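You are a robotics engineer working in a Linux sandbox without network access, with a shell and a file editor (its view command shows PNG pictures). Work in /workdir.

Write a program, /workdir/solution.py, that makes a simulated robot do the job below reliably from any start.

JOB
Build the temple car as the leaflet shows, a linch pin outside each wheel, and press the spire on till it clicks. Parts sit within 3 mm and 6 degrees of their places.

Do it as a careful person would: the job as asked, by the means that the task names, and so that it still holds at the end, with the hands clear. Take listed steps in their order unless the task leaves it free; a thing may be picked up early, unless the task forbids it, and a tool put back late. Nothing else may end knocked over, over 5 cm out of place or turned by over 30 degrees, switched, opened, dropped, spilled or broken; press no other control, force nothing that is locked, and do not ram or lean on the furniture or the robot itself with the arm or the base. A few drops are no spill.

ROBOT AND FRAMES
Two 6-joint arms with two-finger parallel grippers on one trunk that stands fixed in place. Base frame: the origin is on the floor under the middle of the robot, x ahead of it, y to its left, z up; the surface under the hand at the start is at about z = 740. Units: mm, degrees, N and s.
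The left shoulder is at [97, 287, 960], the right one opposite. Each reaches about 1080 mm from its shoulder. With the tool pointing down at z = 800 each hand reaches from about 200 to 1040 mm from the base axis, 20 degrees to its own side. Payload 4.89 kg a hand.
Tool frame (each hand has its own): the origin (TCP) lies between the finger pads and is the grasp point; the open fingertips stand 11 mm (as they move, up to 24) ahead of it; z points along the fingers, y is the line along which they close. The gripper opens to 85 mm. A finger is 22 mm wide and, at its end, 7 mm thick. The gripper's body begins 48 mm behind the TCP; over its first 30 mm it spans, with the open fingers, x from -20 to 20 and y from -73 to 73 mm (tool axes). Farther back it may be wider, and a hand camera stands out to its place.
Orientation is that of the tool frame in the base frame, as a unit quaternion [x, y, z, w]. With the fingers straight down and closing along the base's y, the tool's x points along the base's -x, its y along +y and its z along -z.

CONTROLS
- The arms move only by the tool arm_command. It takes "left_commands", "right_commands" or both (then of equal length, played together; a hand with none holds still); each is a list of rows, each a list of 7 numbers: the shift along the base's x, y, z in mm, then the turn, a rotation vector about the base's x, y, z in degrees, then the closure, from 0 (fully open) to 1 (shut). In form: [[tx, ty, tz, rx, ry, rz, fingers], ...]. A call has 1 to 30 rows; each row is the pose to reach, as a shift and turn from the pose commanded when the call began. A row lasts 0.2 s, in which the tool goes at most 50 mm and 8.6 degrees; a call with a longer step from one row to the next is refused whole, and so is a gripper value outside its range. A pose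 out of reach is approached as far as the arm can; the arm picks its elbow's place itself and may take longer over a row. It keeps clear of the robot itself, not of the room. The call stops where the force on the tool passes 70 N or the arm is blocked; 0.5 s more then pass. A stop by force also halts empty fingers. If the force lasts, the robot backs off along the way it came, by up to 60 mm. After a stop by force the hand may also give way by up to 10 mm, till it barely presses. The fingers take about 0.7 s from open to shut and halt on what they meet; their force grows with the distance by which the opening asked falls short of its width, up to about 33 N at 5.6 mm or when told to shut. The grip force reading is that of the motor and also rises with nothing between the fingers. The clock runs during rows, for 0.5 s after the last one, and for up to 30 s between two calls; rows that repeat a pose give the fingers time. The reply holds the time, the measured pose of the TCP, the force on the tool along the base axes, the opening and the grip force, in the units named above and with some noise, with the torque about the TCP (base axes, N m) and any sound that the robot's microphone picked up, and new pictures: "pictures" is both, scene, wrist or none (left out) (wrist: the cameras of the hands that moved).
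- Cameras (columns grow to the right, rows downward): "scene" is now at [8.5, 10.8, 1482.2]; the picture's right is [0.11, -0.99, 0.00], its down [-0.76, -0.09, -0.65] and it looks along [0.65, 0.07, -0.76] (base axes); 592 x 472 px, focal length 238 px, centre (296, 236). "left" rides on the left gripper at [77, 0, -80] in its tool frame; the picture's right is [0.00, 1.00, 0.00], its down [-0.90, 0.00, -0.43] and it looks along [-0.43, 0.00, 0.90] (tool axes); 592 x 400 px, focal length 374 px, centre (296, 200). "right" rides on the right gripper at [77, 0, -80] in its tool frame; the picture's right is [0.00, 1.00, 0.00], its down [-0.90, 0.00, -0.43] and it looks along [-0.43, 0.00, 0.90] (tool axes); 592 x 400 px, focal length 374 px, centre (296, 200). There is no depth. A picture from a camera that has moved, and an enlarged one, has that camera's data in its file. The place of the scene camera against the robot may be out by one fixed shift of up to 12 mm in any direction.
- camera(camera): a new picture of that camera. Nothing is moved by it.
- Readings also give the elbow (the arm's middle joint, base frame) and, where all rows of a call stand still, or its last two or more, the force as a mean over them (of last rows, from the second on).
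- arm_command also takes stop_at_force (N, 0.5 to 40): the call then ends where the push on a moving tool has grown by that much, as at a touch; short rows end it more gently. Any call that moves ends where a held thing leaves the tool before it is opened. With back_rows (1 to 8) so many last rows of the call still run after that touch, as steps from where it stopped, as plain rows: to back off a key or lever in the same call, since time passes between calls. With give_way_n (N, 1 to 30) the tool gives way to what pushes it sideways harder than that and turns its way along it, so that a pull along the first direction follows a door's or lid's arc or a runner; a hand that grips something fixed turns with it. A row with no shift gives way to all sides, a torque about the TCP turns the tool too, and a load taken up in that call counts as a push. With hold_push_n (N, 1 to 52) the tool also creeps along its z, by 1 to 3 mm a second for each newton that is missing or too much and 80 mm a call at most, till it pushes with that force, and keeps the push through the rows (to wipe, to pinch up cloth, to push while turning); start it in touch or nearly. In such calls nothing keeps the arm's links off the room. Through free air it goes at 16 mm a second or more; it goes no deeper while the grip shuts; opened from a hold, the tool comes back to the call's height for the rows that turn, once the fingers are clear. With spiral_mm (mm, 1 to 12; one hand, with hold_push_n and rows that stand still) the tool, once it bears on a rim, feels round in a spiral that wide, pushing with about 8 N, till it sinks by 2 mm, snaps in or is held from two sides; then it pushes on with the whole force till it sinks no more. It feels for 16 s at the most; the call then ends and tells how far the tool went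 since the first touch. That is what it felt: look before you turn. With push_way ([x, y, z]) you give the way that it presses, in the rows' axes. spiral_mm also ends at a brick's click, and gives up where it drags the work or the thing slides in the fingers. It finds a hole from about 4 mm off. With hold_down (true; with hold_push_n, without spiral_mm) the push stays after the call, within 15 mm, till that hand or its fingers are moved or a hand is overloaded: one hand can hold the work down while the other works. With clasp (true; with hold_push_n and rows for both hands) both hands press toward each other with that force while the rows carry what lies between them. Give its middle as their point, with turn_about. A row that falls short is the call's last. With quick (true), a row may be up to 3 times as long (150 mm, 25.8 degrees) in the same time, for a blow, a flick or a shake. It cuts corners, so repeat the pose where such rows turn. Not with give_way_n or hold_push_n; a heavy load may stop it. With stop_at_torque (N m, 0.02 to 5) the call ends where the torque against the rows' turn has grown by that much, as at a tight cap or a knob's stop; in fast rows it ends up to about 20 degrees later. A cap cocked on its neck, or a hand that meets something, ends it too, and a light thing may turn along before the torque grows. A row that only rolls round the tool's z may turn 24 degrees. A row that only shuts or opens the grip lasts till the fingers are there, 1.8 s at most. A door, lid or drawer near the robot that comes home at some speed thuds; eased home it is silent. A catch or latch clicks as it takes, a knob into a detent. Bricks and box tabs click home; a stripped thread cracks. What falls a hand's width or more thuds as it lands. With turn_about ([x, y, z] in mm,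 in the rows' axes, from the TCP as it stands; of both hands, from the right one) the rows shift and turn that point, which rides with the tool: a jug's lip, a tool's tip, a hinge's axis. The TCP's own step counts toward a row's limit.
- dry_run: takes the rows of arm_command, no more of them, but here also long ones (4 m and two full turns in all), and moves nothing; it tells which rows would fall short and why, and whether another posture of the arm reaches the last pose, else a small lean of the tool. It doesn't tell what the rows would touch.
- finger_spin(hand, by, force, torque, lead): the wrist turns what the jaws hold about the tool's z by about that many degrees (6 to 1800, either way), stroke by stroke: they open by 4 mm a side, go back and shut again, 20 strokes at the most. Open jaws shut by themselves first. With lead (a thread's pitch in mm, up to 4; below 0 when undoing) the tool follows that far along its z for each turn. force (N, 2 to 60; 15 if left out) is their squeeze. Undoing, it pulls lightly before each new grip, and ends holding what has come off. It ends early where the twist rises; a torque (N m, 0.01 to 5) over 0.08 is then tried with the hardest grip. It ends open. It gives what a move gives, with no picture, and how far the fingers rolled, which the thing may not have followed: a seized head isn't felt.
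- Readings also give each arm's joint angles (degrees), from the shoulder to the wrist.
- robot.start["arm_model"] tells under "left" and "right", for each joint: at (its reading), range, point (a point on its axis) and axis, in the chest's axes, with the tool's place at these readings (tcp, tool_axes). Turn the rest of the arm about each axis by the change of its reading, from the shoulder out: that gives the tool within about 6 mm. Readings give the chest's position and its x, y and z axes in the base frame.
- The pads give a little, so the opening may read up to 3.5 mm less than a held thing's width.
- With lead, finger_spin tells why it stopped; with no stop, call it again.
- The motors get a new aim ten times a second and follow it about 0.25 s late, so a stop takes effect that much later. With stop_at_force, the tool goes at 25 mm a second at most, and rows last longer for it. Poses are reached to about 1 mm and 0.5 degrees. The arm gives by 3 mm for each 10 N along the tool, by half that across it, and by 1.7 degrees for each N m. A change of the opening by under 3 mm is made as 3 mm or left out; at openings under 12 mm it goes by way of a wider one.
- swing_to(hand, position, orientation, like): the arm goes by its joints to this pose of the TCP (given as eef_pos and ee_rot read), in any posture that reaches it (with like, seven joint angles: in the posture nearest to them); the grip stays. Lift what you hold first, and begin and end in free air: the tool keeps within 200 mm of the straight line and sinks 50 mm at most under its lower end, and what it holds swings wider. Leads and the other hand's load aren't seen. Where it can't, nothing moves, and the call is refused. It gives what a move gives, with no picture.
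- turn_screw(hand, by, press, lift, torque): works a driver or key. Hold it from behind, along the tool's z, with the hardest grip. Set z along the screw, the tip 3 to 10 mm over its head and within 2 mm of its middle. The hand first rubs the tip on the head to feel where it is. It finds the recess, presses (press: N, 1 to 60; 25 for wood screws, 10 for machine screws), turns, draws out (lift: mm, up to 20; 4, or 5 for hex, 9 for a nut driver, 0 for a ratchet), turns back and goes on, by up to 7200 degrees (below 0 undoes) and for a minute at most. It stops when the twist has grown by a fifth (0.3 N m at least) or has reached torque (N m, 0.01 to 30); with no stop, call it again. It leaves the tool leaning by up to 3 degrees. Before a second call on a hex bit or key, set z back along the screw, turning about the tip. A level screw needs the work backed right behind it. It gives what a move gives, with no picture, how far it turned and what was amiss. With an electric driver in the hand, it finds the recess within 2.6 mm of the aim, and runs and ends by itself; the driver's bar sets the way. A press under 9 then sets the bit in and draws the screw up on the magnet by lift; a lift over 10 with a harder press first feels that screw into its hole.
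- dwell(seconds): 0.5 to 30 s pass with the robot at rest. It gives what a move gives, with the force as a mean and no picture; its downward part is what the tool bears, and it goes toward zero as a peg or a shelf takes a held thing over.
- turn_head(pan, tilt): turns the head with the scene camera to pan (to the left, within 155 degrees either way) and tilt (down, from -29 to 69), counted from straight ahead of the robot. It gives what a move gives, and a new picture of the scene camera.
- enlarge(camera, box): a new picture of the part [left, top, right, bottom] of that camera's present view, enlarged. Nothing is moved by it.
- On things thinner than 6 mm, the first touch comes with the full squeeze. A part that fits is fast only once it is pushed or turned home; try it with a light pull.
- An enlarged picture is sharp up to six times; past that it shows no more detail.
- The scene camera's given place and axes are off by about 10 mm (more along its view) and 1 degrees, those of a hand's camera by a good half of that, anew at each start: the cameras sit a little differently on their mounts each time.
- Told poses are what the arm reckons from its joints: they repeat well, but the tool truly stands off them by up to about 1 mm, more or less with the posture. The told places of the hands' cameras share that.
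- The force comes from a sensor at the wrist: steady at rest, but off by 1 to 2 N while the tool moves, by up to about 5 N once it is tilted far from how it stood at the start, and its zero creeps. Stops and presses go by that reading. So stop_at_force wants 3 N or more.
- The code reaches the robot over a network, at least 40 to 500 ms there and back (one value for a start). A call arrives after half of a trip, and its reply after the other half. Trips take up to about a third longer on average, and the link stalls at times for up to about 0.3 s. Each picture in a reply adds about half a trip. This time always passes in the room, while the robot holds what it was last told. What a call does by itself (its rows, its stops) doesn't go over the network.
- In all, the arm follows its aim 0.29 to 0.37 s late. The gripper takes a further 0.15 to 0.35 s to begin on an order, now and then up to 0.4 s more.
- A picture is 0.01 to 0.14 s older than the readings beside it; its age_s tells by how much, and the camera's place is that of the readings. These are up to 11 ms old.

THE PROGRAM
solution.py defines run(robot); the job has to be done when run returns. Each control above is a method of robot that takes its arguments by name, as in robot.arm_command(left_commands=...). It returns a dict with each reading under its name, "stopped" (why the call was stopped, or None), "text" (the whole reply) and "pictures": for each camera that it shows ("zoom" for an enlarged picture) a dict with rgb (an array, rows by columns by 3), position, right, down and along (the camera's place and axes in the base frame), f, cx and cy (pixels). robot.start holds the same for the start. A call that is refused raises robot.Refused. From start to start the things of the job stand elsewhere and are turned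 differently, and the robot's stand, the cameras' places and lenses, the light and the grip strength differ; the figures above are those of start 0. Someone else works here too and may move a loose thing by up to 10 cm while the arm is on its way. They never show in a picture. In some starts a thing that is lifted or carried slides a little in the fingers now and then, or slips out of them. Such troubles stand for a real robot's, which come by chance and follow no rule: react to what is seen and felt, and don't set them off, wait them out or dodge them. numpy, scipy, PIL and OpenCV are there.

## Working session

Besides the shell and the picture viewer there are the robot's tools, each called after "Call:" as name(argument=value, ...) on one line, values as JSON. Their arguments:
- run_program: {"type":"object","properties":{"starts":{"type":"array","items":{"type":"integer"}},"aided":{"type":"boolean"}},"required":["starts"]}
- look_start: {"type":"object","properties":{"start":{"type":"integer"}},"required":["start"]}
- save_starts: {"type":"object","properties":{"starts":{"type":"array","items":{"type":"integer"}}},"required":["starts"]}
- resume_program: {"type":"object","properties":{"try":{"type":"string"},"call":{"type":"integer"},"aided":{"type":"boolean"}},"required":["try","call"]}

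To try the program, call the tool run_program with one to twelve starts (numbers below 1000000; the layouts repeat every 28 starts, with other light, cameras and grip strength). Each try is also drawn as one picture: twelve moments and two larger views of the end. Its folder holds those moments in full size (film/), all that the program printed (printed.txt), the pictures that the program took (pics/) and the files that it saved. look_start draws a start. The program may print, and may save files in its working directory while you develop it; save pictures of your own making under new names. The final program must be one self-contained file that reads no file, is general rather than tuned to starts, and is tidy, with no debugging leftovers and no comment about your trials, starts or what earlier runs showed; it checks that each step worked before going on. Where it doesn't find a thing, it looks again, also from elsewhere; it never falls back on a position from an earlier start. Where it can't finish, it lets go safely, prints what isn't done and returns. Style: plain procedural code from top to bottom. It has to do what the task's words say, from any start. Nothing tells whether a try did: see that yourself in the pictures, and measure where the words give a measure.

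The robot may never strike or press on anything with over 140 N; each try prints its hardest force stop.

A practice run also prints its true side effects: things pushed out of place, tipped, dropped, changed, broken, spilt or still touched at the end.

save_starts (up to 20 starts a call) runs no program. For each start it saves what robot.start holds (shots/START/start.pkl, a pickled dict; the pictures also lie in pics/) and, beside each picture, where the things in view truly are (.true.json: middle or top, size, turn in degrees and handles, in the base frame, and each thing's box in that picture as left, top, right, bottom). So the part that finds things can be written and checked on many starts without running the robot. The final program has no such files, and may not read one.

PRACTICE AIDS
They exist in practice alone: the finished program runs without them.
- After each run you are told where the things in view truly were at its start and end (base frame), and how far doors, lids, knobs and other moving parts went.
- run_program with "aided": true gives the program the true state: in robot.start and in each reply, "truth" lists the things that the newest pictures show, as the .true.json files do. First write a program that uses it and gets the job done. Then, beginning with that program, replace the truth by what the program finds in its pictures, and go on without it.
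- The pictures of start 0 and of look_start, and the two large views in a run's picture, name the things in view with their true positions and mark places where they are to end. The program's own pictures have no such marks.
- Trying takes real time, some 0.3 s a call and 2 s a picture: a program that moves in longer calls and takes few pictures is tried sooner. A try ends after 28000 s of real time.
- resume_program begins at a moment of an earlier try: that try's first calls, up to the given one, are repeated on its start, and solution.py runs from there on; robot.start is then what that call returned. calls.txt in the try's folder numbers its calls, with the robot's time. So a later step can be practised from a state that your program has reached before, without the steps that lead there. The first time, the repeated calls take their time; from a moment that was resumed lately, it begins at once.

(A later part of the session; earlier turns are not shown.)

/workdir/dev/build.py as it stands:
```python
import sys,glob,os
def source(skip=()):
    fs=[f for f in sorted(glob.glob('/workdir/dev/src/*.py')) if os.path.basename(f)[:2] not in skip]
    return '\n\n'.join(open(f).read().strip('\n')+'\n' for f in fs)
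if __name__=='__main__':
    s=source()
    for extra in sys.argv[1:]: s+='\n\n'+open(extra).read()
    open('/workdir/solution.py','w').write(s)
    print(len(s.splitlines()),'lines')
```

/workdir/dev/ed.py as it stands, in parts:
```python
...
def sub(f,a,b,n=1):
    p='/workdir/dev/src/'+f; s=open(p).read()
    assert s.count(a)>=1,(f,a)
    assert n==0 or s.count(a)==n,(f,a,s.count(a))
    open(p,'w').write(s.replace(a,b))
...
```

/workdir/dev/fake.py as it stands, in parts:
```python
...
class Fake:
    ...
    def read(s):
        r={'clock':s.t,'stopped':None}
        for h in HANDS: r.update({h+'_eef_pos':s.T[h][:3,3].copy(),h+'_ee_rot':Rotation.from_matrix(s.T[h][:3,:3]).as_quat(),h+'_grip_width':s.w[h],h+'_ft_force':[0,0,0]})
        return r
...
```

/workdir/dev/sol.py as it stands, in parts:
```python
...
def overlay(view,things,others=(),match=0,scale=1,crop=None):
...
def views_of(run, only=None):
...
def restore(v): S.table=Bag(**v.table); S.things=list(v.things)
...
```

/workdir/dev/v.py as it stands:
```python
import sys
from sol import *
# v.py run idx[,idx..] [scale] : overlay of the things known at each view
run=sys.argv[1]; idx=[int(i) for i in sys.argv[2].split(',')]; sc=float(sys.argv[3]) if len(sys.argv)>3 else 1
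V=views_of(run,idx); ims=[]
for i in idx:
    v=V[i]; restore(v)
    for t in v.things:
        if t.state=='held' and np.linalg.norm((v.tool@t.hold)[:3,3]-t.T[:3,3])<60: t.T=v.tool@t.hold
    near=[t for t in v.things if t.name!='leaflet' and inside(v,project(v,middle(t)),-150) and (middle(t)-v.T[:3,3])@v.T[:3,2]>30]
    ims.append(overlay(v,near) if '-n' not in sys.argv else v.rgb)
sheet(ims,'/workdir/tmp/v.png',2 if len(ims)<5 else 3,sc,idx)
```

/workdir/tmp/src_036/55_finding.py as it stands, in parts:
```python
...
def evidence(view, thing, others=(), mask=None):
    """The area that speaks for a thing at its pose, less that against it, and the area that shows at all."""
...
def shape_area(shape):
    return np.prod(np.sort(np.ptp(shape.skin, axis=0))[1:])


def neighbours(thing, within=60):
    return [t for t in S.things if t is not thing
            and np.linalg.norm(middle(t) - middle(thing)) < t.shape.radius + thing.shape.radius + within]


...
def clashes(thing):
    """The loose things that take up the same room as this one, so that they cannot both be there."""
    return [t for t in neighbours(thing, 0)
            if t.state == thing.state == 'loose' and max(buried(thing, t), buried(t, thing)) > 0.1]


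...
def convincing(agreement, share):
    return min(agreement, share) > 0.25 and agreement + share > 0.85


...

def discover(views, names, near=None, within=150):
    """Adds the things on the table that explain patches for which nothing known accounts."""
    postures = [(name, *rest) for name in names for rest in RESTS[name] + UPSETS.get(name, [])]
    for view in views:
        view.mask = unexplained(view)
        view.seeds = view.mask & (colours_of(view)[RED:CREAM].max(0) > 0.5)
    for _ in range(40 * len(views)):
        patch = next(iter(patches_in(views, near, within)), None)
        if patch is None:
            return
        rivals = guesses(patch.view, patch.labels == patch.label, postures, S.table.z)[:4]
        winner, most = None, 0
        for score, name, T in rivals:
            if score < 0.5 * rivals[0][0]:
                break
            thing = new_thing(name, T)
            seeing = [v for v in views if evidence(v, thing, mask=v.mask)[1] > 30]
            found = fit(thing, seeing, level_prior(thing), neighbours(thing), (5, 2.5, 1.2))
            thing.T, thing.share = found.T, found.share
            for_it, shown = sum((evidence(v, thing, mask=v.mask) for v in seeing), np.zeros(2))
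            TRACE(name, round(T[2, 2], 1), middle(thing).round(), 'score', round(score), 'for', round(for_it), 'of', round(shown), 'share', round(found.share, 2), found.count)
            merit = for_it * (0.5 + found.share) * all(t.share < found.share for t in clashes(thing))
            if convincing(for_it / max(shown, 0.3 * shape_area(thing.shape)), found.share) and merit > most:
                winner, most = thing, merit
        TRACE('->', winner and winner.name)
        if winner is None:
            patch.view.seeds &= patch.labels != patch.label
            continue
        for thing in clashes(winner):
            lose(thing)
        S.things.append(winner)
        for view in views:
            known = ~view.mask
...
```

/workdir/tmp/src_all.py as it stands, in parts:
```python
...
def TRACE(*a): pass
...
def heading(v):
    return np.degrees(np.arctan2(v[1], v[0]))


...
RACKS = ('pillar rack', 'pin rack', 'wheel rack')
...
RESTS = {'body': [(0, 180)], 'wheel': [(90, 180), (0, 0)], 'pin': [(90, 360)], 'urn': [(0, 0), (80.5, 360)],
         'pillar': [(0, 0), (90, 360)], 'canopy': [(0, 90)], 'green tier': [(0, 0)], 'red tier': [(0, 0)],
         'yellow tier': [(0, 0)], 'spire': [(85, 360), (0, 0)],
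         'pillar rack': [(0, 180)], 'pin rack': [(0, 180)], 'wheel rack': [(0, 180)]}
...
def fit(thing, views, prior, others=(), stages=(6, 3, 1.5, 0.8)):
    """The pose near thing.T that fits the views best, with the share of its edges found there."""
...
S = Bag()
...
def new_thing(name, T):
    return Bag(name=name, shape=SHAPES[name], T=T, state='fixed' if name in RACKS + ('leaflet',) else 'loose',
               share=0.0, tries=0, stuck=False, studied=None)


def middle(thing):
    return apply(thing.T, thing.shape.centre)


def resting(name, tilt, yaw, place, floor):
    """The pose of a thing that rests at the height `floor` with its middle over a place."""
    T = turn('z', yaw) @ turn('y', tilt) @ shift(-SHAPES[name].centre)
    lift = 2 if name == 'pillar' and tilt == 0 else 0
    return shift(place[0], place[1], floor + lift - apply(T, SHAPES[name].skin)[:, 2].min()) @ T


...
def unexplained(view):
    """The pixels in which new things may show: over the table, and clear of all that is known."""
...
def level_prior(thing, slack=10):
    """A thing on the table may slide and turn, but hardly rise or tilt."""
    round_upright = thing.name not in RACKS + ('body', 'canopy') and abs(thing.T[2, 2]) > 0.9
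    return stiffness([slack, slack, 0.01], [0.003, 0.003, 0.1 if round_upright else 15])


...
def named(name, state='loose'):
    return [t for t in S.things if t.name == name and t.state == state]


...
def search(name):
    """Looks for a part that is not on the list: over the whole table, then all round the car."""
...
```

View /workdir/tmp/v.png

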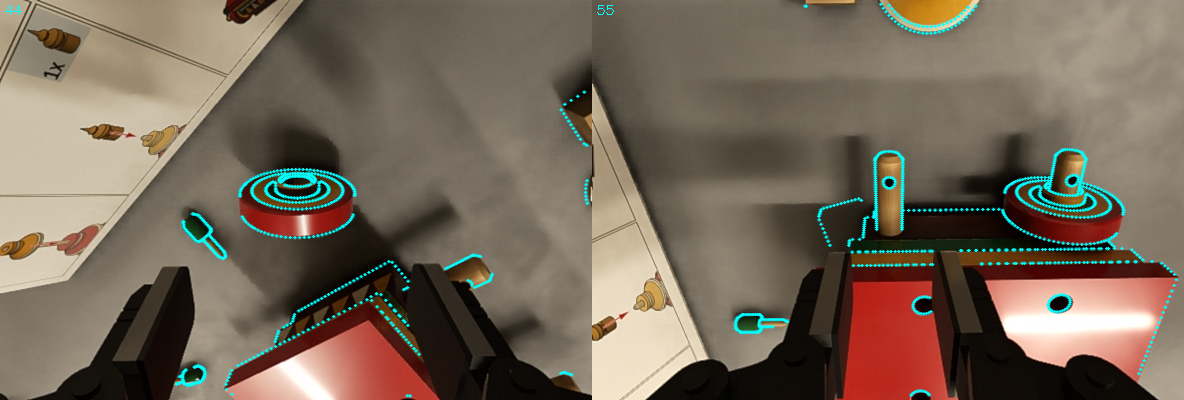

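```bash
cd /workdir/dev; export OMP_NUM_THREADS=1; cat > /tmp/a.py <<'E'
import re,glob,numpy as np
real=[];ph=[]
for run in sorted(glob.glob('/workdir/runs/03[0-26]_start*')+glob.glob('/workdir/runs/035_start*')):
    L=open(run+'/log.txt').read().split('\n')
    cands=[]; acc=[]
    for l in L:
        m=re.search(r' v(\d+) (\w+ rack) \S+ \[\s*(\S+)\s+(\S+)\s+\S+\] score (\S+) for (\S+) of (\S+) share (\S+) (\d+)',l)
        if m: cands.append((int(m[1]),m[2],float(m[3]),float(m[4]),float(m[6]),float(m[7]),float(m[8]),int(m[9])))
        m=re.search(r' v(\d+) -> (.*)$',l)
        if m:
            n=m[2].strip()
            if 'rack' in n:
                c=[c for c in cands if c[1]==n]
                if c: acc.append(c[0])
            cands=[]
    first=acc[0][0]
    srt=sorted([a for a in acc if a[0]==first],key=lambda a:-a[6])
    print(run[-12:],'survey shares',[a[6] for a in srt],'later',[(a[0],a[1],a[2],a[3],round(a[4]/a[5],2),a[5],a[6],a[7]) for a in acc if a[0]!=first][:5])
E
python3 - < /tmp/a.py | cut -c1-330
```

```text
030_start112 survey shares [0.89, 0.88, 0.84, 0.75, 0.75, 0.7, 0.67, 0.64] later []
030_start113 survey shares [0.91, 0.9, 0.87, 0.84, 0.73, 0.68, 0.57, 0.55] later []
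030_start114 survey shares [0.9, 0.86, 0.74, 0.74, 0.73, 0.71, 0.7, 0.6] later []
030_start115 survey shares [0.88, 0.87, 0.86, 0.79, 0.77, 0.69, 0.67, 0.66] later []
030_start116 survey shares [0.88, 0.87, 0.87, 0.83, 0.76, 0.75, 0.74, 0.72] later []
030_start117 survey shares [0.93, 0.9, 0.88, 0.82, 0.75, 0.71, 0.69, 0.66] later [(97, 'pillar rack', 797.0, -66.0, 0.41, 1811.0, 0.47, 40)]
030_start118 survey shares [0.9, 0.89, 0.83, 0.79, 0.79, 0.73, 0.71, 0.65] later []
030_start119 survey shares [0.88, 0.85, 0.82, 0.8, 0.8, 0.74, 0.73, 0.69] later []
030_start120 survey shares [0.87, 0.85, 0.85, 0.84, 0.82, 0.76, 0.73, 0.72] later []
030_start121 survey shares [0.94, 0.91, 0.84, 0.79, 0.72, 0.67, 0.67, 0.63] later [(152, 'wheel rack', 589.0, -281.0, 0.87, 284.0, 0.27, 45), (174, 'wheel rack', 808.0, -217.0, 0.44, 266.0, 0.61, 28)]
/030_start96 survey shares [0.92, 0.91, 0.85, 0.85, 0.76, 0.76, 0.76, 0.72] later []
/030_start97 survey shares [0.93, 0.92, 0.92, 0.91, 0.86, 0.74, 0.74, 0.7, 0.65, 0.64, 0.62] later []
031_start122 survey shares [0.86, 0.86, 0.86, 0.79, 0.75, 0.69, 0.69, 0.67] later []
031_start123 survey shares [0.9, 0.89, 0.84, 0.76, 0.75, 0.74, 0.69, 0.59] later []
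031_start124 survey shares [0.88, 0.87, 0.84, 0.79, 0.78, 0.76, 0.72, 0.63] later [(125, 'wheel rack', 658.0, -186.0, 0.53, 425.0, 0.39, 31)]
031_start125 survey shares [0.92, 0.91, 0.8, 0.78, 0.77, 0.67, 0.66, 0.64] later []
031_start140 survey shares [0.91, 0.9, 0.85, 0.78, 0.74, 0.73, 0.72, 0.67] later []
031_start141 survey shares [0.89, 0.89, 0.76, 0.76, 0.75, 0.74, 0.7, 0.63] later []
031_start142 survey shares [0.91, 0.87, 0.82, 0.73, 0.71, 0.71, 0.65, 0.64] later []
031_start143 survey shares [0.87, 0.84, 0.8, 0.79, 0.79, 0.79, 0.74, 0.72] later [(108, 'pillar rack', 560.0, 330.0, 0.77, 6614.0, 0.79, 121), (108, 'pin rack', 750.0, 254.0, 0.76, 16948.0, 0.72, 567), (108, 'pillar rack', 561.0, -230.0, 0.77, 6265.0, 0.79, 121), (108, 'pin rack', 751.0, -155.0, 0.9, 10805.0, 0.93, 385), (108, '
031_start144 survey shares [0.92, 0.85, 0.84, 0.79, 0.78, 0.71, 0.7, 0.64] later []
031_start145 survey shares [0.9, 0.87, 0.84, 0.82, 0.76, 0.74, 0.72, 0.68] later []
031_start146 survey shares [0.9, 0.89, 0.86, 0.82, 0.75, 0.74, 0.7, 0.68] later []
031_start147 survey shares [0.93, 0.92, 0.9, 0.86, 0.77, 0.73, 0.71, 0.7] later []
032_start143 survey shares [0.88, 0.85, 0.8, 0.79, 0.78, 0.75, 0.75, 0.7] later []
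032_start145 survey shares [0.9, 0.9, 0.86, 0.82, 0.74, 0.74, 0.73, 0.61] later []
032_start148 survey shares [0.89, 0.84, 0.83, 0.82, 0.78, 0.78, 0.76, 0.7] later []
032_start149 survey shares [0.84, 0.83, 0.82, 0.8, 0.77, 0.73, 0.72, 0.66] later []
032_start150 survey shares [0.87, 0.84, 0.82, 0.78, 0.77, 0.73, 0.67, 0.66] later []
032_start151 survey shares [0.9, 0.89, 0.81, 0.81, 0.71, 0.7, 0.68, 0.62] later []
032_start152 survey shares [0.88, 0.86, 0.86, 0.8, 0.75, 0.75, 0.72, 0.62] later []
032_start153 survey shares [0.91, 0.9, 0.88, 0.82, 0.79, 0.78, 0.74, 0.71] later []
032_start168 survey shares [0.91, 0.9, 0.84, 0.8, 0.8, 0.79, 0.75, 0.68] later []
032_start169 survey shares [0.93, 0.9, 0.83, 0.81, 0.74, 0.73, 0.7, 0.67] later []
032_start174 survey shares [0.93, 0.89, 0.86, 0.81, 0.78, 0.66, 0.63, 0.62] later []
032_start175 survey shares [0.85, 0.84, 0.82, 0.78, 0.77, 0.74, 0.74, 0.72] later []
/035_start15 survey shares [0.87, 0.87, 0.86, 0.8, 0.7, 0.7, 0.69, 0.62] later []
/035_start24 survey shares [0.87, 0.82, 0.81, 0.8, 0.74, 0.73, 0.71, 0.52] later []
/035_start25 survey shares [0.89, 0.86, 0.85, 0.81, 0.75, 0.68, 0.65, 0.64] later []
/036_start42 survey shares [0.98, 0.97, 0.95, 0.95, 0.94, 0.94, 0.89, 0.89] later []
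/036_start43 survey shares [1.0, 0.99, 0.98, 0.96, 0.95, 0.9, 0.89, 0.86] later [(30, 'wheel rack', 859.0, 93.0, 0.58, 229.0, 0.68, 25)]
/036_start44 survey shares [0.98, 0.95, 0.93, 0.91, 0.91, 0.91, 0.87, 0.85] later []
/036_start45 survey shares [0.95, 0.95, 0.95, 0.93, 0.91, 0.91, 0.84, 0.81] later []
/036_start46 survey shares [0.98, 0.97, 0.94, 0.94, 0.92, 0.9, 0.87, 0.83] later []
/036_start47 survey shares [0.96, 0.96, 0.95, 0.93, 0.92, 0.92, 0.9, 0.86] later []
/036_start48 survey shares [0.99, 0.98, 0.93, 0.92, 0.9, 0.88, 0.88, 0.86] later []
/036_start49 survey shares [0.96, 0.95, 0.93, 0.93, 0.9, 0.86, 0.86, 0.82] later [(26, 'wheel rack', 810.0, 153.0, 0.35, 280.0, 0.58, 26)]
/036_start50 survey shares [0.96, 0.93, 0.92, 0.91, 0.9, 0.9, 0.89, 0.85] later []
/036_start51 survey shares [0.95, 0.92, 0.92, 0.9, 0.88, 0.84, 0.83, 0.44, 0.41] later []
/036_start52 survey shares [0.94, 0.94, 0.92, 0.91, 0.9, 0.88, 0.82, 0.6] later [(102, 'pillar rack', 558.0, -425.0, 0.43, 920.0, 0.42, 71)]
/036_start53 survey shares [0.97, 0.94, 0.93, 0.92, 0.9, 0.82, 0.81, 0.81] later [(44, 'pillar rack', 844.0, 36.0, 0.59, 1458.0, 0.29, 59), (64, 'wheel rack', 860.0, 256.0, 0.47, 299.0, 0.48, 29)]
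```

```bash
cd /workdir/dev; for r in 036_start51 030_start97; do echo $r; grep -n -B5 -- "-> .*rack" ../runs/$r/log.txt | grep " v22 " | grep "rack" | cut -c1-130 | head -44; done; python3 v.py 036_start51 23 1 > /dev/null; grep -A32 " survey" ../runs/036_start51/log.txt | grep rack | head -12
```

```text
036_start51
70- 103.8 c47 v22 pillar rack 1.0 [ 705. -299.  745.] score 3497 for 8105 of 15206 share 0.41 295
71- 103.8 c47 v22 pin rack 1.0 [ 686. -310.  750.] score 3152 for 5660 of 11319 share 0.32 358
72: 103.8 c47 v22 -> pillar rack
76- 103.8 c47 v22 pillar rack 1.0 [ 511. -380.  745.] score 3087 for 5592 of 6532 share 0.84 121
77- 103.8 c47 v22 pin rack 1.0 [ 501. -383.  750.] score 2642 for 4447 of 5318 share 0.38 176
78: 103.8 c47 v22 -> pillar rack
79- 103.8 c47 v22 pillar rack 1.0 [510. 180. 745.] score 2985 for 5324 of 6484 share 0.83 121
80- 103.8 c47 v22 pin rack 1.0 [502. 182. 750.] score 2472 for 4284 of 5211 share 0.45 192
81: 103.8 c47 v22 -> pillar rack
82- 103.8 c47 v22 pin rack 1.0 [701. 105. 750.] score 3049 for 10134 of 10556 share 0.95 356
83- 103.8 c47 v22 pillar rack 1.0 [704.  99. 745.] score 2916 for 8805 of 13925 share 0.44 287
84: 103.8 c47 v22 -> pin rack
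112- 103.8 c47 v22 wheel rack 1.0 [485.  99. 744.] score 1361 for 1867 of 2025 share 0.88 145
113: 103.8 c47 v22 -> wheel rack
114- 103.8 c47 v22 pillar rack 1.0 [ 687. -279.  745.] score 1286 for 422 of 5269 share 0.19 184
115- 103.8 c47 v22 pin rack 1.0 [ 680. -294.  750.] score 1266 for 1608 of 3090 share 0.44 155
116- 103.8 c47 v22 wheel rack 1.0 [ 674. -299.  744.] score 785 for 935 of 1603 share 0.2 138
118: 103.8 c47 v22 -> pin rack
119- 103.8 c47 v22 wheel rack 1.0 [ 485. -300.  744.] score 1300 for 1848 of 2088 share 0.92 147
120: 103.8 c47 v22 -> wheel rack
121- 103.8 c47 v22 wheel rack 1.0 [585.  99. 744.] score 1240 for 2712 of 2990 share 0.92 206
122: 103.8 c47 v22 -> wheel rack
123- 103.8 c47 v22 wheel rack 1.0 [ 585. -300.  744.] score 1280 for 2862 of 3195 share 0.9 203
124: 103.8 c47 v22 -> wheel rack
030_start97
57- 101.5 c47 v22 pillar rack 1.0 [510. 281. 746.] score 2834 for 5520 of 6589 share 0.91 148
58- 101.5 c47 v22 pin rack 1.0 [503. 282. 750.] score 2507 for 4484 of 5843 share 0.37 212
59: 101.5 c47 v22 -> pillar rack
60- 101.5 c47 v22 pillar rack 1.0 [ 510. -279.  746.] score 2839 for 5473 of 6638 share 0.86 148
61- 101.5 c47 v22 pin rack 1.0 [ 515. -280.  750.] score 2358 for 4423 of 5793 share 0.43 178
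62: 101.5 c47 v22 -> pillar rack
63- 101.5 c47 v22 pillar rack 1.0 [703. 200. 746.] score 3299 for 10347 of 16664 share 0.48 324
64- 101.5 c47 v22 pin rack 1.0 [700. 206. 750.] score 3007 for 12405 of 13904 share 0.92 403
65: 101.5 c47 v22 -> pin rack
69- 101.5 c47 v22 pillar rack 1.0 [ 703. -199.  746.] score 3037 for 9050 of 14461 share 0.46 282
70- 101.5 c47 v22 pin rack 1.0 [ 700. -205.  750.] score 2944 for 10479 of 11941 share 0.92 366
71: 101.5 c47 v22 -> pin rack
72- 101.5 c47 v22 wheel rack 1.0 [1112. -613.  744.] score 205 for 328 of 676 share 0.7 23
74- 101.5 c47 v22 pillar rack 1.0 [1112. -631.  746.] score 117 for 373 of 893 share 0.93 30
75: 101.5 c47 v22 -> pillar rack
79- 101.5 c47 v22 wheel rack 1.0 [1112. -548.  744.] score 122 for 278 of 586 share 0.7 23
81- 101.5 c47 v22 pillar rack 1.0 [1113. -245.  746.] score 84 for 19 of 326 share 0.86 21
82: 101.5 c47 v22 -> wheel rack
93- 101.5 c47 v22 pillar rack 1.0 [1113. -245.  746.] score 69 for 19 of 326 share 0.86 21
94- 101.5 c47 v22 wheel rack 1.0 [1112. -497.  744.] score 60 for 193 of 436 share 0.62 24
96: 101.5 c47 v22 -> wheel rack
102- 101.5 c47 v22 wheel rack 1.0 [487. 200. 744.] score 1321 for 1799 of 2440 share 0.74 164
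103: 101.5 c47 v22 -> wheel rack
114- 101.5 c47 v22 wheel rack 1.0 [582. 200. 744.] score 1149 for 1914 of 3171 share 0.64 192
115: 101.5 c47 v22 -> wheel rack
116- 101.5 c47 v22 wheel rack 1.0 [ 487. -199.  744.] score 1179 for 1650 of 2465 share 0.74 165
117: 101.5 c47 v22 -> wheel rack
120- 101.5 c47 v22 wheel rack 1.0 [ 582. -199.  744.] score 1051 for 1579 of 2658 share 0.65 163
121: 101.5 c47 v22 -> wheel rack
  pillar rack [ 705. -299.  745.] tilt 0 0.41 
  pillar rack [ 511. -380.  745.] tilt 0 0.84 
  pillar rack [510. 180. 745.] tilt 0 0.83 
  pin rack [701. 105. 750.] tilt 0 0.95 
  wheel rack [485.  99. 744.] tilt 0 0.88 
  pin rack [ 680. -294.  750.] tilt 0 0.44 
  wheel rack [ 485. -300.  744.] tilt 0 0.92 
  wheel rack [585.  99. 744.] tilt 0 0.92 
  wheel rack [ 585. -300.  744.] tilt 0 0.90 
```

```bash
cd /workdir/dev; export OMP_NUM_THREADS=1; cat src/30_vision.py | sed -n 1,330p | grep -n "def fit" ; sed -n '/^def fit(/,/^def /p' src/30_vision.py; cat src/05_trace.py x_trace.py; sed -n 60,72p ../runs/036_start51/log.txt | cut -c1-150
```

```text
159:def fit(thing, views, prior, others=(), stages=(6, 3, 1.5, 0.8)):
def fit(thing, views, prior, others=(), stages=(6, 3, 1.5, 0.8)):
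    """The pose near thing.T that fits the views best, with the share of its edges found there."""
    trial = Bag(shape=thing.shape, T=thing.T.copy(), share=0.0, count=0, certainty=np.zeros((6, 6)))
    home = apply(thing.T, thing.shape.centre)
    for reach in stages:
        seen = [(view, visible_edges(view, trial, others)) for view in views]
        seen = [(view, edges) for view, edges in seen if len(edges.points) > 5]
        if not seen:
            trial.share, trial.count = 0.0, 0
            break
        for _ in range(2):
            matches = [match_edges(view, edges, trial.T, reach) for view, edges in seen]
            weight = np.concatenate([w for _, w in matches])
            for _ in range(4):
                pivot = apply(trial.T, thing.shape.centre)
                terms = [edge_terms(v, e, trial.T, m[0], pivot) for (v, e), m in zip(seen, matches)]
                error, J = (np.concatenate(t) for t in zip(*terms))
                w = robust(error, weight, reach * 1.2)
                away = np.r_[pivot - home, rotation_vector(trial.T @ inverse(thing.T))]
                trial.certainty = J.T @ (J * w[:, None])
                d = -np.linalg.solve(trial.certainty + prior, J.T @ (w * error) + prior @ away)
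                trial.T = shift(d[:3]) @ about(pivot, rotation(d[3:])) @ trial.T
        grain = np.concatenate([np.full(len(e.points), np.linalg.norm(home - v.T[:3, 3]) / v.f) for v, e in seen])
        trial.share, trial.count = float(np.mean((weight > 0.3) & (np.abs(error) < 0.5 + grain))), len(error)
    return trial


def solve_mount(views, fits, T, doubt):
import traceback
def TRACE(*a): pass
def KEEP(*a, **k): pass
import pickle, time, traceback, sys
np.set_printoptions(precision=2, suppress=True, linewidth=200)
_LOG = open('log.txt', 'w'); _VIEWS = open('views.pkl', 'wb'); _N = [0, 0]; _T0 = time.time()
def TRACE(*a):
    print('%6.1f c%d v%d' % (S.readings.get('clock', 0), _N[1], _N[0] - 1), *[round(x, 2) if isinstance(x, float) else x for x in a], file=_LOG, flush=True)
def KEEP(hand, view):
    d = {k: v for k, v in vars(view).items() if k in ('told', 'T', 'f', 'c', 'balance', 'tool')}
    d.update(hand=hand, png=cv2.imencode('.webp', np.ascontiguousarray(view.rgb), [cv2.IMWRITE_WEBP_QUALITY, 101])[1], truth=S.readings.get('truth'), clock=S.readings['clock'], width=width_of(hand) if hand in HANDS else None,
             table=vars(S.table).copy(), caller=[f.name for f in traceback.extract_stack()[-6:-1]],
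             things=[{k: v for k, v in vars(t).items() if k in ('name', 'T', 'state', 'hold', 'seat')} for t in S.things])
    pickle.dump(d, _VIEWS); _VIEWS.flush(); _N[0] += 1
class _Counted:
    def __init__(self, robot): self.robot = robot; self.start = robot.start; self.Refused = robot.Refused
    def __getattr__(self, name):
        def call(**k):
            _N[1] += 1
            r = getattr(self.robot, name)(**k)
            if r.get('stopped'): TRACE('   stop:', r['stopped'][:100], {h: r[h + '_ft_force'] for h in HANDS if h + '_commands' in k})
            if r.get('heard'): TRACE('   heard:', r['heard'])
            return r
        return call
  69.7 c33 v12 cal left [  2.8  -1.5 -12.8] 0.98
  73.1 c35 v13 cal left [  1.6  -3.5 -13.7] 0.93
  76.6 c37 v14 cal left [  5.1  -0.1 -12.9] 0.99
  82.1 c40 v14    stop: stopped in row 7 (left hand): the force on the tool changed by as much as was asked; the commanded p {'left': [0.3, 0.3, 0.9]}
  84.2 c40 v14 deck left True 0.22 [0.3 0.3 0.9]
  85.3 c41 v14 fix left [ -0.68   2.2  -13.12] [-0.19  0.33 -0.22] [625.27 -99.58 739.4 ] [0.44 0.46 0.28 0.35 0.38 0.25]
 103.8 c47 v22 leaflet [ 792. -202.  739.] 0.75 21.3
 103.8 c47 v22 canopy 1.0 [859. 290. 795.] score 6657 for 15271 of 16988 share 0.98 648
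 103.8 c47 v22 canopy -0.4 [865. 310. 765.] score 4378 for 4460 of 16522 share 0.13 300
 103.8 c47 v22 -> canopy
 103.8 c47 v22 pillar rack 1.0 [ 705. -299.  745.] score 3497 for 8105 of 15206 share 0.41 295
 103.8 c47 v22 pin rack 1.0 [ 686. -310.  750.] score 3152 for 5660 of 11319 share 0.32 358
 103.8 c47 v22 -> pillar rack
```

```bash
cd /workdir/dev; export OMP_NUM_THREADS=1; cat > /tmp/a.py <<'E'
from sol import *
import sol
run='036_start51'
vs=views_of(run,range(0,26))
idx=[i for i,v in enumerate(vs[:26]) if 'survey' in v.caller]
print(idx)
views=[vs[i] for i in idx]
restore(vs[idx[-1]+1]); S.things=[t for t in S.things if t.name in('leaflet','body')]; S.body=named('body','base')[0]
for v in views:
    v.mask=unexplained(v)
for name,xy in (('pin rack',(686,-310)),('pin rack',(680,-294))):
  for yaw in (0,90,180,270):
    th=new_thing(name,resting(name,0,yaw,xy,S.table.z))
    for stages in ((5,2.5,1.2),(10,5,2.5,1.2),(16,8,4,2,1.2)):
        f=fit(th,views,level_prior(th),[],stages)
        print(name,xy,yaw,stages,middle(f).round(),round(heading(f.T[:3,0])),round(f.share,2),f.count)
print([(t.name,middle(t).round(),heading(t.T[:3,0])) for t in vs[idx[-1]+1].things if t.name in('pin rack','pillar rack')])
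print(RESTS)
E
python3 - < /tmp/a.py
```

```text
[15, 16, 17, 18, 19, 20, 21, 22]
pin rack (686, -310) 0 (5, 2.5, 1.2) [ 682. -308.  750.] -7 0.17 363
pin rack (686, -310) 0 (10, 5, 2.5, 1.2) [ 683. -311.  750.] -19 0.17 333
pin rack (686, -310) 0 (16, 8, 4, 2, 1.2) [ 682. -312.  750.] -20 0.19 330
pin rack (686, -310) 90 (5, 2.5, 1.2) [ 687. -305.  750.] 90 0.23 354
pin rack (686, -310) 90 (10, 5, 2.5, 1.2) [ 687. -305.  750.] 90 0.23 354
pin rack (686, -310) 90 (16, 8, 4, 2, 1.2) [ 701. -306.  750.] 90 0.84 357
pin rack (686, -310) 180 (5, 2.5, 1.2) [ 682. -308.  750.] 174 0.17 358
pin rack (686, -310) 180 (10, 5, 2.5, 1.2) [ 682. -308.  750.] 174 0.17 363
pin rack (686, -310) 180 (16, 8, 4, 2, 1.2) [ 681. -308.  750.] 174 0.16 363
pin rack (686, -310) 270 (5, 2.5, 1.2) [ 687. -305.  750.] -90 0.21 358
pin rack (686, -310) 270 (10, 5, 2.5, 1.2) [ 687. -305.  750.] -90 0.2 358
pin rack (686, -310) 270 (16, 8, 4, 2, 1.2) [ 701. -306.  750.] -90 0.85 358
pin rack (680, -294) 0 (5, 2.5, 1.2) [ 678. -293.  750.] 12 0.18 427
pin rack (680, -294) 0 (10, 5, 2.5, 1.2) [ 679. -294.  750.] 33 0.37 395
pin rack (680, -294) 0 (16, 8, 4, 2, 1.2) [ 680. -295.  750.] 33 0.37 405
pin rack (680, -294) 90 (5, 2.5, 1.2) [ 675. -296.  750.] 89 0.09 411
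pin rack (680, -294) 90 (10, 5, 2.5, 1.2) [ 679. -308.  750.] 107 0.17 342
pin rack (680, -294) 90 (16, 8, 4, 2, 1.2) [ 680. -308.  750.] 106 0.19 341
pin rack (680, -294) 180 (5, 2.5, 1.2) [ 678. -292.  750.] -167 0.19 427
pin rack (680, -294) 180 (10, 5, 2.5, 1.2) [ 680. -294.  750.] -147 0.37 399
pin rack (680, -294) 180 (16, 8, 4, 2, 1.2) [ 680. -294.  750.] -146 0.36 404
pin rack (680, -294) 270 (5, 2.5, 1.2) [ 675. -297.  750.] -91 0.1 409
pin rack (680, -294) 270 (10, 5, 2.5, 1.2) [ 680. -308.  750.] -75 0.18 342
pin rack (680, -294) 270 (16, 8, 4, 2, 1.2) [ 680. -308.  750.] -75 0.19 343
[('pillar rack', array([ 705., -299.,  745.]), np.float64(90.00528194579626)), ('pillar rack', array([ 511., -380.,  745.]), np.float64(-0.06359094447632946)), ('pillar rack', array([510., 180., 745.]), np.float64(0.3485425235388775)), ('pin rack', array([701., 105., 750.]), np.float64(90.69848260289048)), ('pin rack', array([ 680., -294.,  750.]), np.float64(33.81437480837504))]
{'body': [(0, 180)], 'wheel': [(90, 180), (0, 0)], 'pin': [(90, 360)], 'urn': [(0, 0), (80.5, 360)], 'pillar': [(0, 0), (90, 360)], 'canopy': [(0, 90)], 'green tier': [(0, 0)], 'red tier': [(0, 0)], 'yellow tier': [(0, 0)], 'spire': [(85, 360), (0, 0)], 'pillar rack': [(0, 180)], 'pin rack': [(0, 180)], 'wheel rack': [(0, 180)]}
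```

```bash
cd /workdir/dev; export OMP_NUM_THREADS=1; cat > /tmp/a.py <<'E'
from ed import *
sub('55_finding.py','''            found = fit(thing, seeing, level_prior(thing), neighbours(thing), (5, 2.5, 1.2))
            thing.T, thing.share = found.T, found.share
''','''            found = fit(thing, seeing, level_prior(thing), neighbours(thing), (5, 2.5, 1.2))
            if name in RACKS and found.share < 0.6:
                wider = fit(thing, seeing, level_prior(thing), neighbours(thing), (16, 8, 4, 2, 1.2))
                found = wider if wider.share > 0.7 else found
            if name in RACKS and found.share * found.count < 55:
                continue
            thing.T, thing.share = found.T, found.share
''')
E
python3 - < /tmp/a.py; cat > /tmp/a.py <<'E'
from sol import *
import time,collections
for run in ['036_start%d'%k for k in range(42,54)]+['030_start97','030_start113','035_start24']:
    vs=views_of(run,range(0,30))
    idx=[i for i,v in enumerate(vs[:30]) if 'survey' in v.caller][:8]
    views=[vs[i] for i in idx]
    nxt=vs[idx[-1]+1]
    restore(nxt); S.things=[t for t in S.things if t.name in('leaflet','body')]; S.body=named('body','base')[0]; S.lost=[]
    t0=time.process_time()
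    discover(views,[n for n in RESTS if n!='body'])
    a=collections.Counter(t.name for t in S.things); b=collections.Counter(t.name for t in nxt.things)
    print(run,round(time.process_time()-t0),'new-old',dict(a-b),'old-new',dict(b-a),[(round(t.share,2)) for t in S.things if t.name in RACKS],flush=True)
E
python3 - < /tmp/a.py
```

```text
036_start42 19 new-old {} old-new {} [0.89, 0.89, 0.97, 0.98, 0.94, 0.95, 0.95, 0.94]
036_start43 18 new-old {} old-new {} [0.9, 0.89, 1.0, 0.99, 0.86, 0.96, 0.98, 0.95]
036_start44 20 new-old {} old-new {} [0.91, 0.87, 0.98, 0.95, 0.85, 0.93, 0.91, 0.91]
036_start45 19 new-old {} old-new {} [0.84, 0.81, 0.91, 0.95, 0.93, 0.91, 0.95, 0.95]
036_start46 20 new-old {} old-new {} [0.9, 0.83, 0.98, 0.97, 0.87, 0.94, 0.92, 0.94]
036_start47 19 new-old {} old-new {} [0.86, 0.9, 0.96, 0.92, 0.92, 0.95, 0.96, 0.93]
036_start48 20 new-old {} old-new {} [0.9, 0.86, 0.88, 0.98, 0.99, 0.93, 0.92, 0.88]
036_start49 20 new-old {} old-new {} [0.82, 0.86, 0.86, 0.96, 0.93, 0.93, 0.9, 0.95]
036_start50 21 new-old {} old-new {} [0.9, 0.85, 0.96, 0.93, 0.9, 0.92, 0.89, 0.91]
036_start51 25 new-old {} old-new {} [0.41, 0.84, 0.83, 0.95, 0.88, 0.44, 0.92, 0.92, 0.9]
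036_start52 18 new-old {} old-new {} [0.9, 0.82, 0.91, 0.88, 0.6, 0.94, 0.94, 0.92]
036_start53 16 new-old {} old-new {} [0.81, 0.82, 0.9, 0.97, 0.92, 0.81, 0.94, 0.93]
030_start97 22 new-old {} old-new {'pillar rack': 1, 'wheel rack': 2} [0.91, 0.86, 0.99, 0.99, 0.94, 0.96, 0.93, 0.96]
030_start113 19 new-old {} old-new {} [0.84, 0.91, 0.98, 0.96, 0.93, 0.92, 0.95, 0.92]
035_start24 22 new-old {} old-new {} [0.87, 0.81, 0.84, 0.95, 0.67, 0.92, 0.94, 0.9]
```

```bash
cd /workdir/dev; export OMP_NUM_THREADS=1; cat > /tmp/a.py <<'E'
from sol import *
import sol
run='036_start51'
vs=views_of(run,range(0,30))
idx=[i for i,v in enumerate(vs[:30]) if 'survey' in v.caller][:8]
views=[vs[i] for i in idx]
nxt=vs[idx[-1]+1]
restore(nxt); S.things=[t for t in S.things if t.name in('leaflet','body')]; S.body=named('body','base')[0]; S.lost=[]
f0=sol.fit
def f(thing,views,prior,others=(),stages=None):
    r=f0(thing,views,prior,others,stages)
    if np.linalg.norm(middle(thing)[:2]-(700,-300))<50: print(thing.name,middle(thing).round(),round(heading(thing.T[:3,0])),stages,len(views),'->',middle(r).round(),round(heading(r.T[:3,0])),round(r.share,2),r.count)
    return r
sol.fit=f
discover(views,[n for n in RESTS if n!='body'])
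ims=[overlay(v,[t for t in S.things if np.linalg.norm(middle(t)[:2]-(700,-300))<80]) for v in views[1::2]]
cv2.imwrite('/workdir/tmp/v.png',np.vstack([np.hstack(ims[:2]),np.hstack(ims[2:])])[...,::-1])
E
python3 - < /tmp/a.py
```

```text
pillar rack [ 700. -295.  745.] 96 (5, 2.5, 1.2) 6 -> [ 705. -299.  745.] 90 0.41 295
pillar rack [ 700. -295.  745.] 96 (16, 8, 4, 2, 1.2) 6 -> [ 705. -299.  745.] 90 0.42 295
pin rack [ 689. -308.  750.] 132 (5, 2.5, 1.2) 5 -> [ 686. -310.  750.] 126 0.32 358
pin rack [ 689. -308.  750.] 132 (16, 8, 4, 2, 1.2) 5 -> [ 686. -310.  750.] 126 0.32 358
pillar rack [ 678. -272.  745.] 72 (5, 2.5, 1.2) 6 -> [ 675. -274.  745.] 74 0.2 231
pillar rack [ 678. -272.  745.] 72 (16, 8, 4, 2, 1.2) 6 -> [ 675. -274.  745.] 74 0.21 239
pin rack [ 687. -284.  750.] 48 (5, 2.5, 1.2) 5 -> [ 685. -287.  750.] 56 0.19 279
pin rack [ 687. -284.  750.] 48 (16, 8, 4, 2, 1.2) 5 -> [ 683. -287.  750.] 56 0.19 277
wheel [ 660. -291.  768.] 144 (5, 2.5, 1.2) 5 -> [ 658. -290.  768.] -23 0.77 618
wheel rack [ 674. -294.  744.] 24 (5, 2.5, 1.2) 5 -> [ 672. -294.  744.] 26 0.15 277
wheel rack [ 674. -294.  744.] 24 (16, 8, 4, 2, 1.2) 5 -> [ 664. -289.  744.] 51 0.21 340
pillar rack [ 690. -278.  745.] 48 (5, 2.5, 1.2) 6 -> [ 687. -279.  745.] 53 0.19 184
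pillar rack [ 690. -278.  745.] 48 (16, 8, 4, 2, 1.2) 6 -> [ 689. -283.  745.] 45 0.16 176
pin rack [ 687. -290.  750.] 36 (5, 2.5, 1.2) 3 -> [ 680. -294.  750.] 34 0.44 155
pin rack [ 687. -290.  750.] 36 (16, 8, 4, 2, 1.2) 3 -> [ 679. -293.  750.] 31 0.52 124
wheel rack [ 679. -297.  744.] 24 (5, 2.5, 1.2) 3 -> [ 674. -299.  744.] 43 0.2 138
wheel rack [ 679. -297.  744.] 24 (16, 8, 4, 2, 1.2) 3 -> [ 675. -300.  744.] 34 0.21 136
yellow tier [ 667. -288.  751.] 0 (5, 2.5, 1.2) 6 -> [ 674. -293.  751.] 0 0.21 427
```

View /workdir/tmp/v.png

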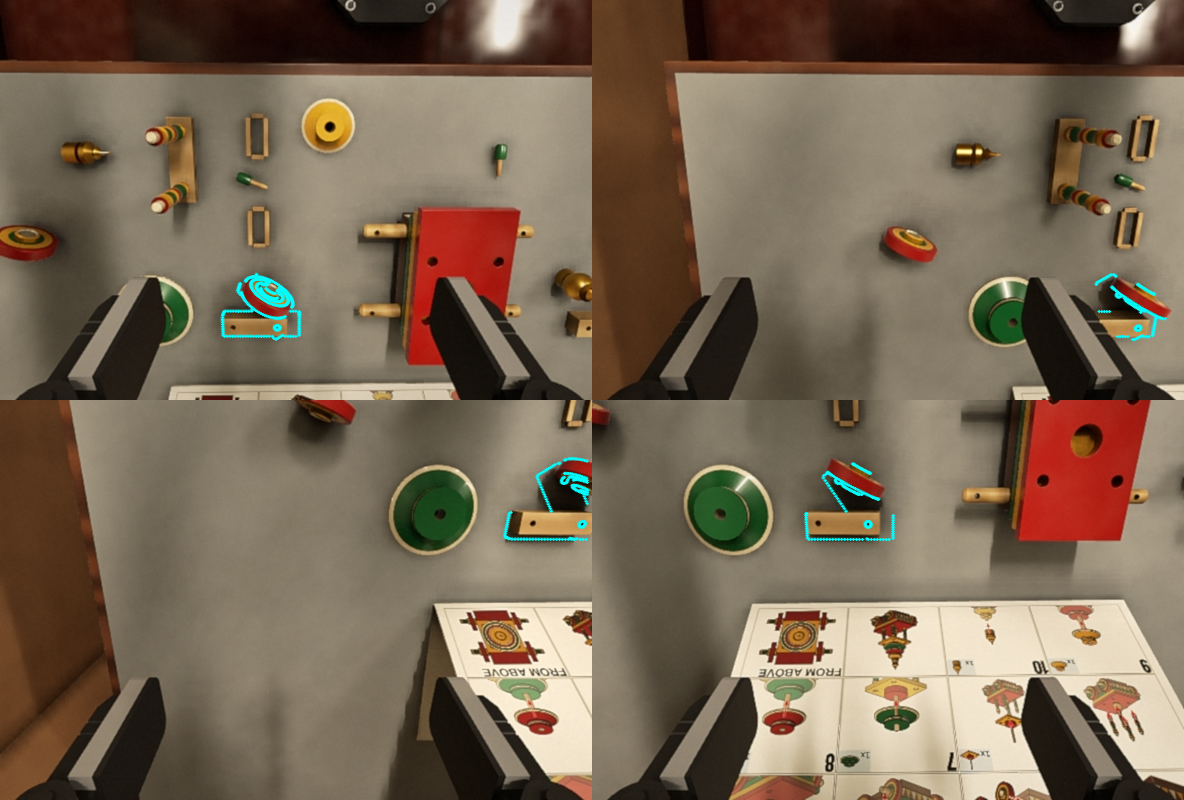

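```bash
cd /workdir/dev; export OMP_NUM_THREADS=1; cat > /tmp/b.py <<'E'
from ed import *
sub('55_finding.py','''            thing = new_thing(name, T)
            seeing = [v for v in views if evidence(v, thing, mask=v.mask)[1] > 30]
            found = fit(thing, seeing, level_prior(thing), neighbours(thing), (5, 2.5, 1.2))
            if name in RACKS and found.share < 0.6:
                wider = fit(thing, seeing, level_prior(thing), neighbours(thing), (16, 8, 4, 2, 1.2))
                found = wider if wider.share > 0.7 else found
            if name in RACKS and found.share * found.count < 55:
                continue
            thing.T, thing.share = found.T, found.share
''','''            seeing = [v for v in views if evidence(v, new_thing(name, T), mask=v.mask)[1] > 30]
            thing = fitted(name, T, seeing)
            if thing is None:
                continue
''')
sub('55_finding.py','''            TRACE(name, round(T[2, 2], 1), middle(thing).round(), 'score', round(score), 'for', round(for_it), 'of', round(shown), 'share', round(found.share, 2), found.count)
            merit = for_it * (0.5 + found.share) * all(t.share < found.share for t in clashes(thing))
            if convincing(for_it / max(shown, 0.3 * shape_area(thing.shape)), found.share) and merit > most:
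''','''            TRACE(thing.name, round(T[2, 2], 1), middle(thing).round(), 'score', round(score), 'for', round(for_it), 'of', round(shown), 'share', round(thing.share, 2))
            merit = for_it * (0.5 + thing.share) * all(t.share < thing.share for t in clashes(thing))
            if convincing(for_it / max(shown, 0.3 * shape_area(thing.shape)), thing.share) and merit > most:
''')
sub('55_finding.py','''def discover(views, names''','''def fitted(name, T, views):
    """A guess fitted to the edges in views. A rack that fits badly is tried as each kind; a glimpse of one is None."""
    thing = new_thing(name, T)
    found = fit(thing, views, level_prior(thing), neighbours(thing), (5, 2.5, 1.2))
    for kind in RACKS if name in RACKS and found.share < 0.6 else ():
        rack = new_thing(kind, resting(kind, 0, heading(found.T[:3, 0]), middle(found), S.table.z))
        wider = fit(rack, views, level_prior(rack), neighbours(rack), (16, 8, 4, 2, 1.2))
        if wider.share > max(0.7, found.share):
            thing, found = rack, wider
    thing.T, thing.share = found.T, found.share
    return None if name in RACKS and found.share * found.count < 55 else thing


def discover(views, names''')
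E
python3 - < /tmp/b.py; cat > /tmp/a.py <<'E'
from sol import *
import time,collections
for run in ['036_start%d'%k for k in range(42,54)]+['030_start97','030_start113','035_start24']:
    vs=views_of(run,range(0,30))
    idx=[i for i,v in enumerate(vs[:30]) if 'survey' in v.caller][:8]
    views=[vs[i] for i in idx]
    nxt=vs[idx[-1]+1]
    restore(nxt); S.things=[t for t in S.things if t.name in('leaflet','body')]; S.body=named('body','base')[0]; S.lost=[]
    t0=time.process_time()
    discover(views,[n for n in RESTS if n!='body'])
    a=collections.Counter(t.name for t in S.things); b=collections.Counter(t.name for t in nxt.things)
    print(run,round(time.process_time()-t0),'new-old',dict(a-b),'old-new',dict(b-a),[(round(t.share,2)) for t in S.things if t.name in RACKS],flush=True)
E
python3 - < /tmp/a.py
```

```text
036_start42 21 new-old {} old-new {} [0.89, 0.89, 0.98, 0.98, 0.94, 0.95, 0.95, 0.94]
036_start43 22 new-old {} old-new {} [0.9, 0.89, 1.0, 0.99, 0.86, 0.99, 0.98, 0.95]
036_start44 22 new-old {} old-new {} [0.91, 0.87, 0.98, 0.95, 0.85, 0.94, 0.91, 0.91]
036_start45 21 new-old {} old-new {} [0.84, 0.81, 0.91, 0.95, 0.93, 0.91, 0.95, 0.95]
036_start46 23 new-old {} old-new {} [0.9, 0.85, 0.98, 0.98, 0.87, 0.94, 0.92, 0.94]
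036_start47 21 new-old {} old-new {} [0.86, 0.9, 0.96, 0.92, 0.92, 0.95, 0.96, 0.93]
036_start48 23 new-old {} old-new {} [0.9, 0.86, 0.88, 0.98, 0.99, 0.93, 0.92, 0.88]
036_start49 19 new-old {} old-new {} [0.82, 0.88, 0.86, 0.96, 0.93, 0.93, 0.9, 0.95]
036_start50 20 new-old {} old-new {} [0.9, 0.86, 0.96, 0.93, 0.9, 0.92, 0.89, 0.91]
036_start51 27 new-old {} old-new {'pillar rack': 1} [0.84, 0.84, 0.84, 0.95, 0.88, 0.92, 0.92, 0.9]
036_start52 22 new-old {} old-new {} [0.9, 0.83, 0.91, 0.89, 0.6, 0.94, 0.94, 0.92]
036_start53 20 new-old {} old-new {} [0.81, 0.82, 0.9, 0.97, 0.92, 0.81, 0.94, 0.93]
030_start97 24 new-old {} old-new {'pillar rack': 1, 'wheel rack': 2} [0.91, 0.86, 0.99, 0.99, 0.94, 0.96, 0.93, 0.96]
030_start113 21 new-old {} old-new {} [0.84, 0.91, 0.98, 0.96, 0.92, 0.92, 0.95, 0.92]
035_start24 23 new-old {} old-new {} [0.87, 0.83, 0.84, 0.95, 0.67, 0.92, 0.94, 0.9]
```

```bash
cd /workdir/dev; export OMP_NUM_THREADS=1; timeout 500 python3 fake.py 036_start45 2>&1 | tail -4; python3 final.py
```

```text
036_start45 0  778s robot 270 calls 73s cpu | move aside:wheel; slid:True; move aside:pin; The temple car is built and its spire has clicked.
unused local find_leaflet score
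unused local seek_car score
UNDEFINED lathe place
shadows match_edges rise
shadows raised rise
shadows touch_deck rise
shadows let_go rise
attributes never read set()
2884 lines
```

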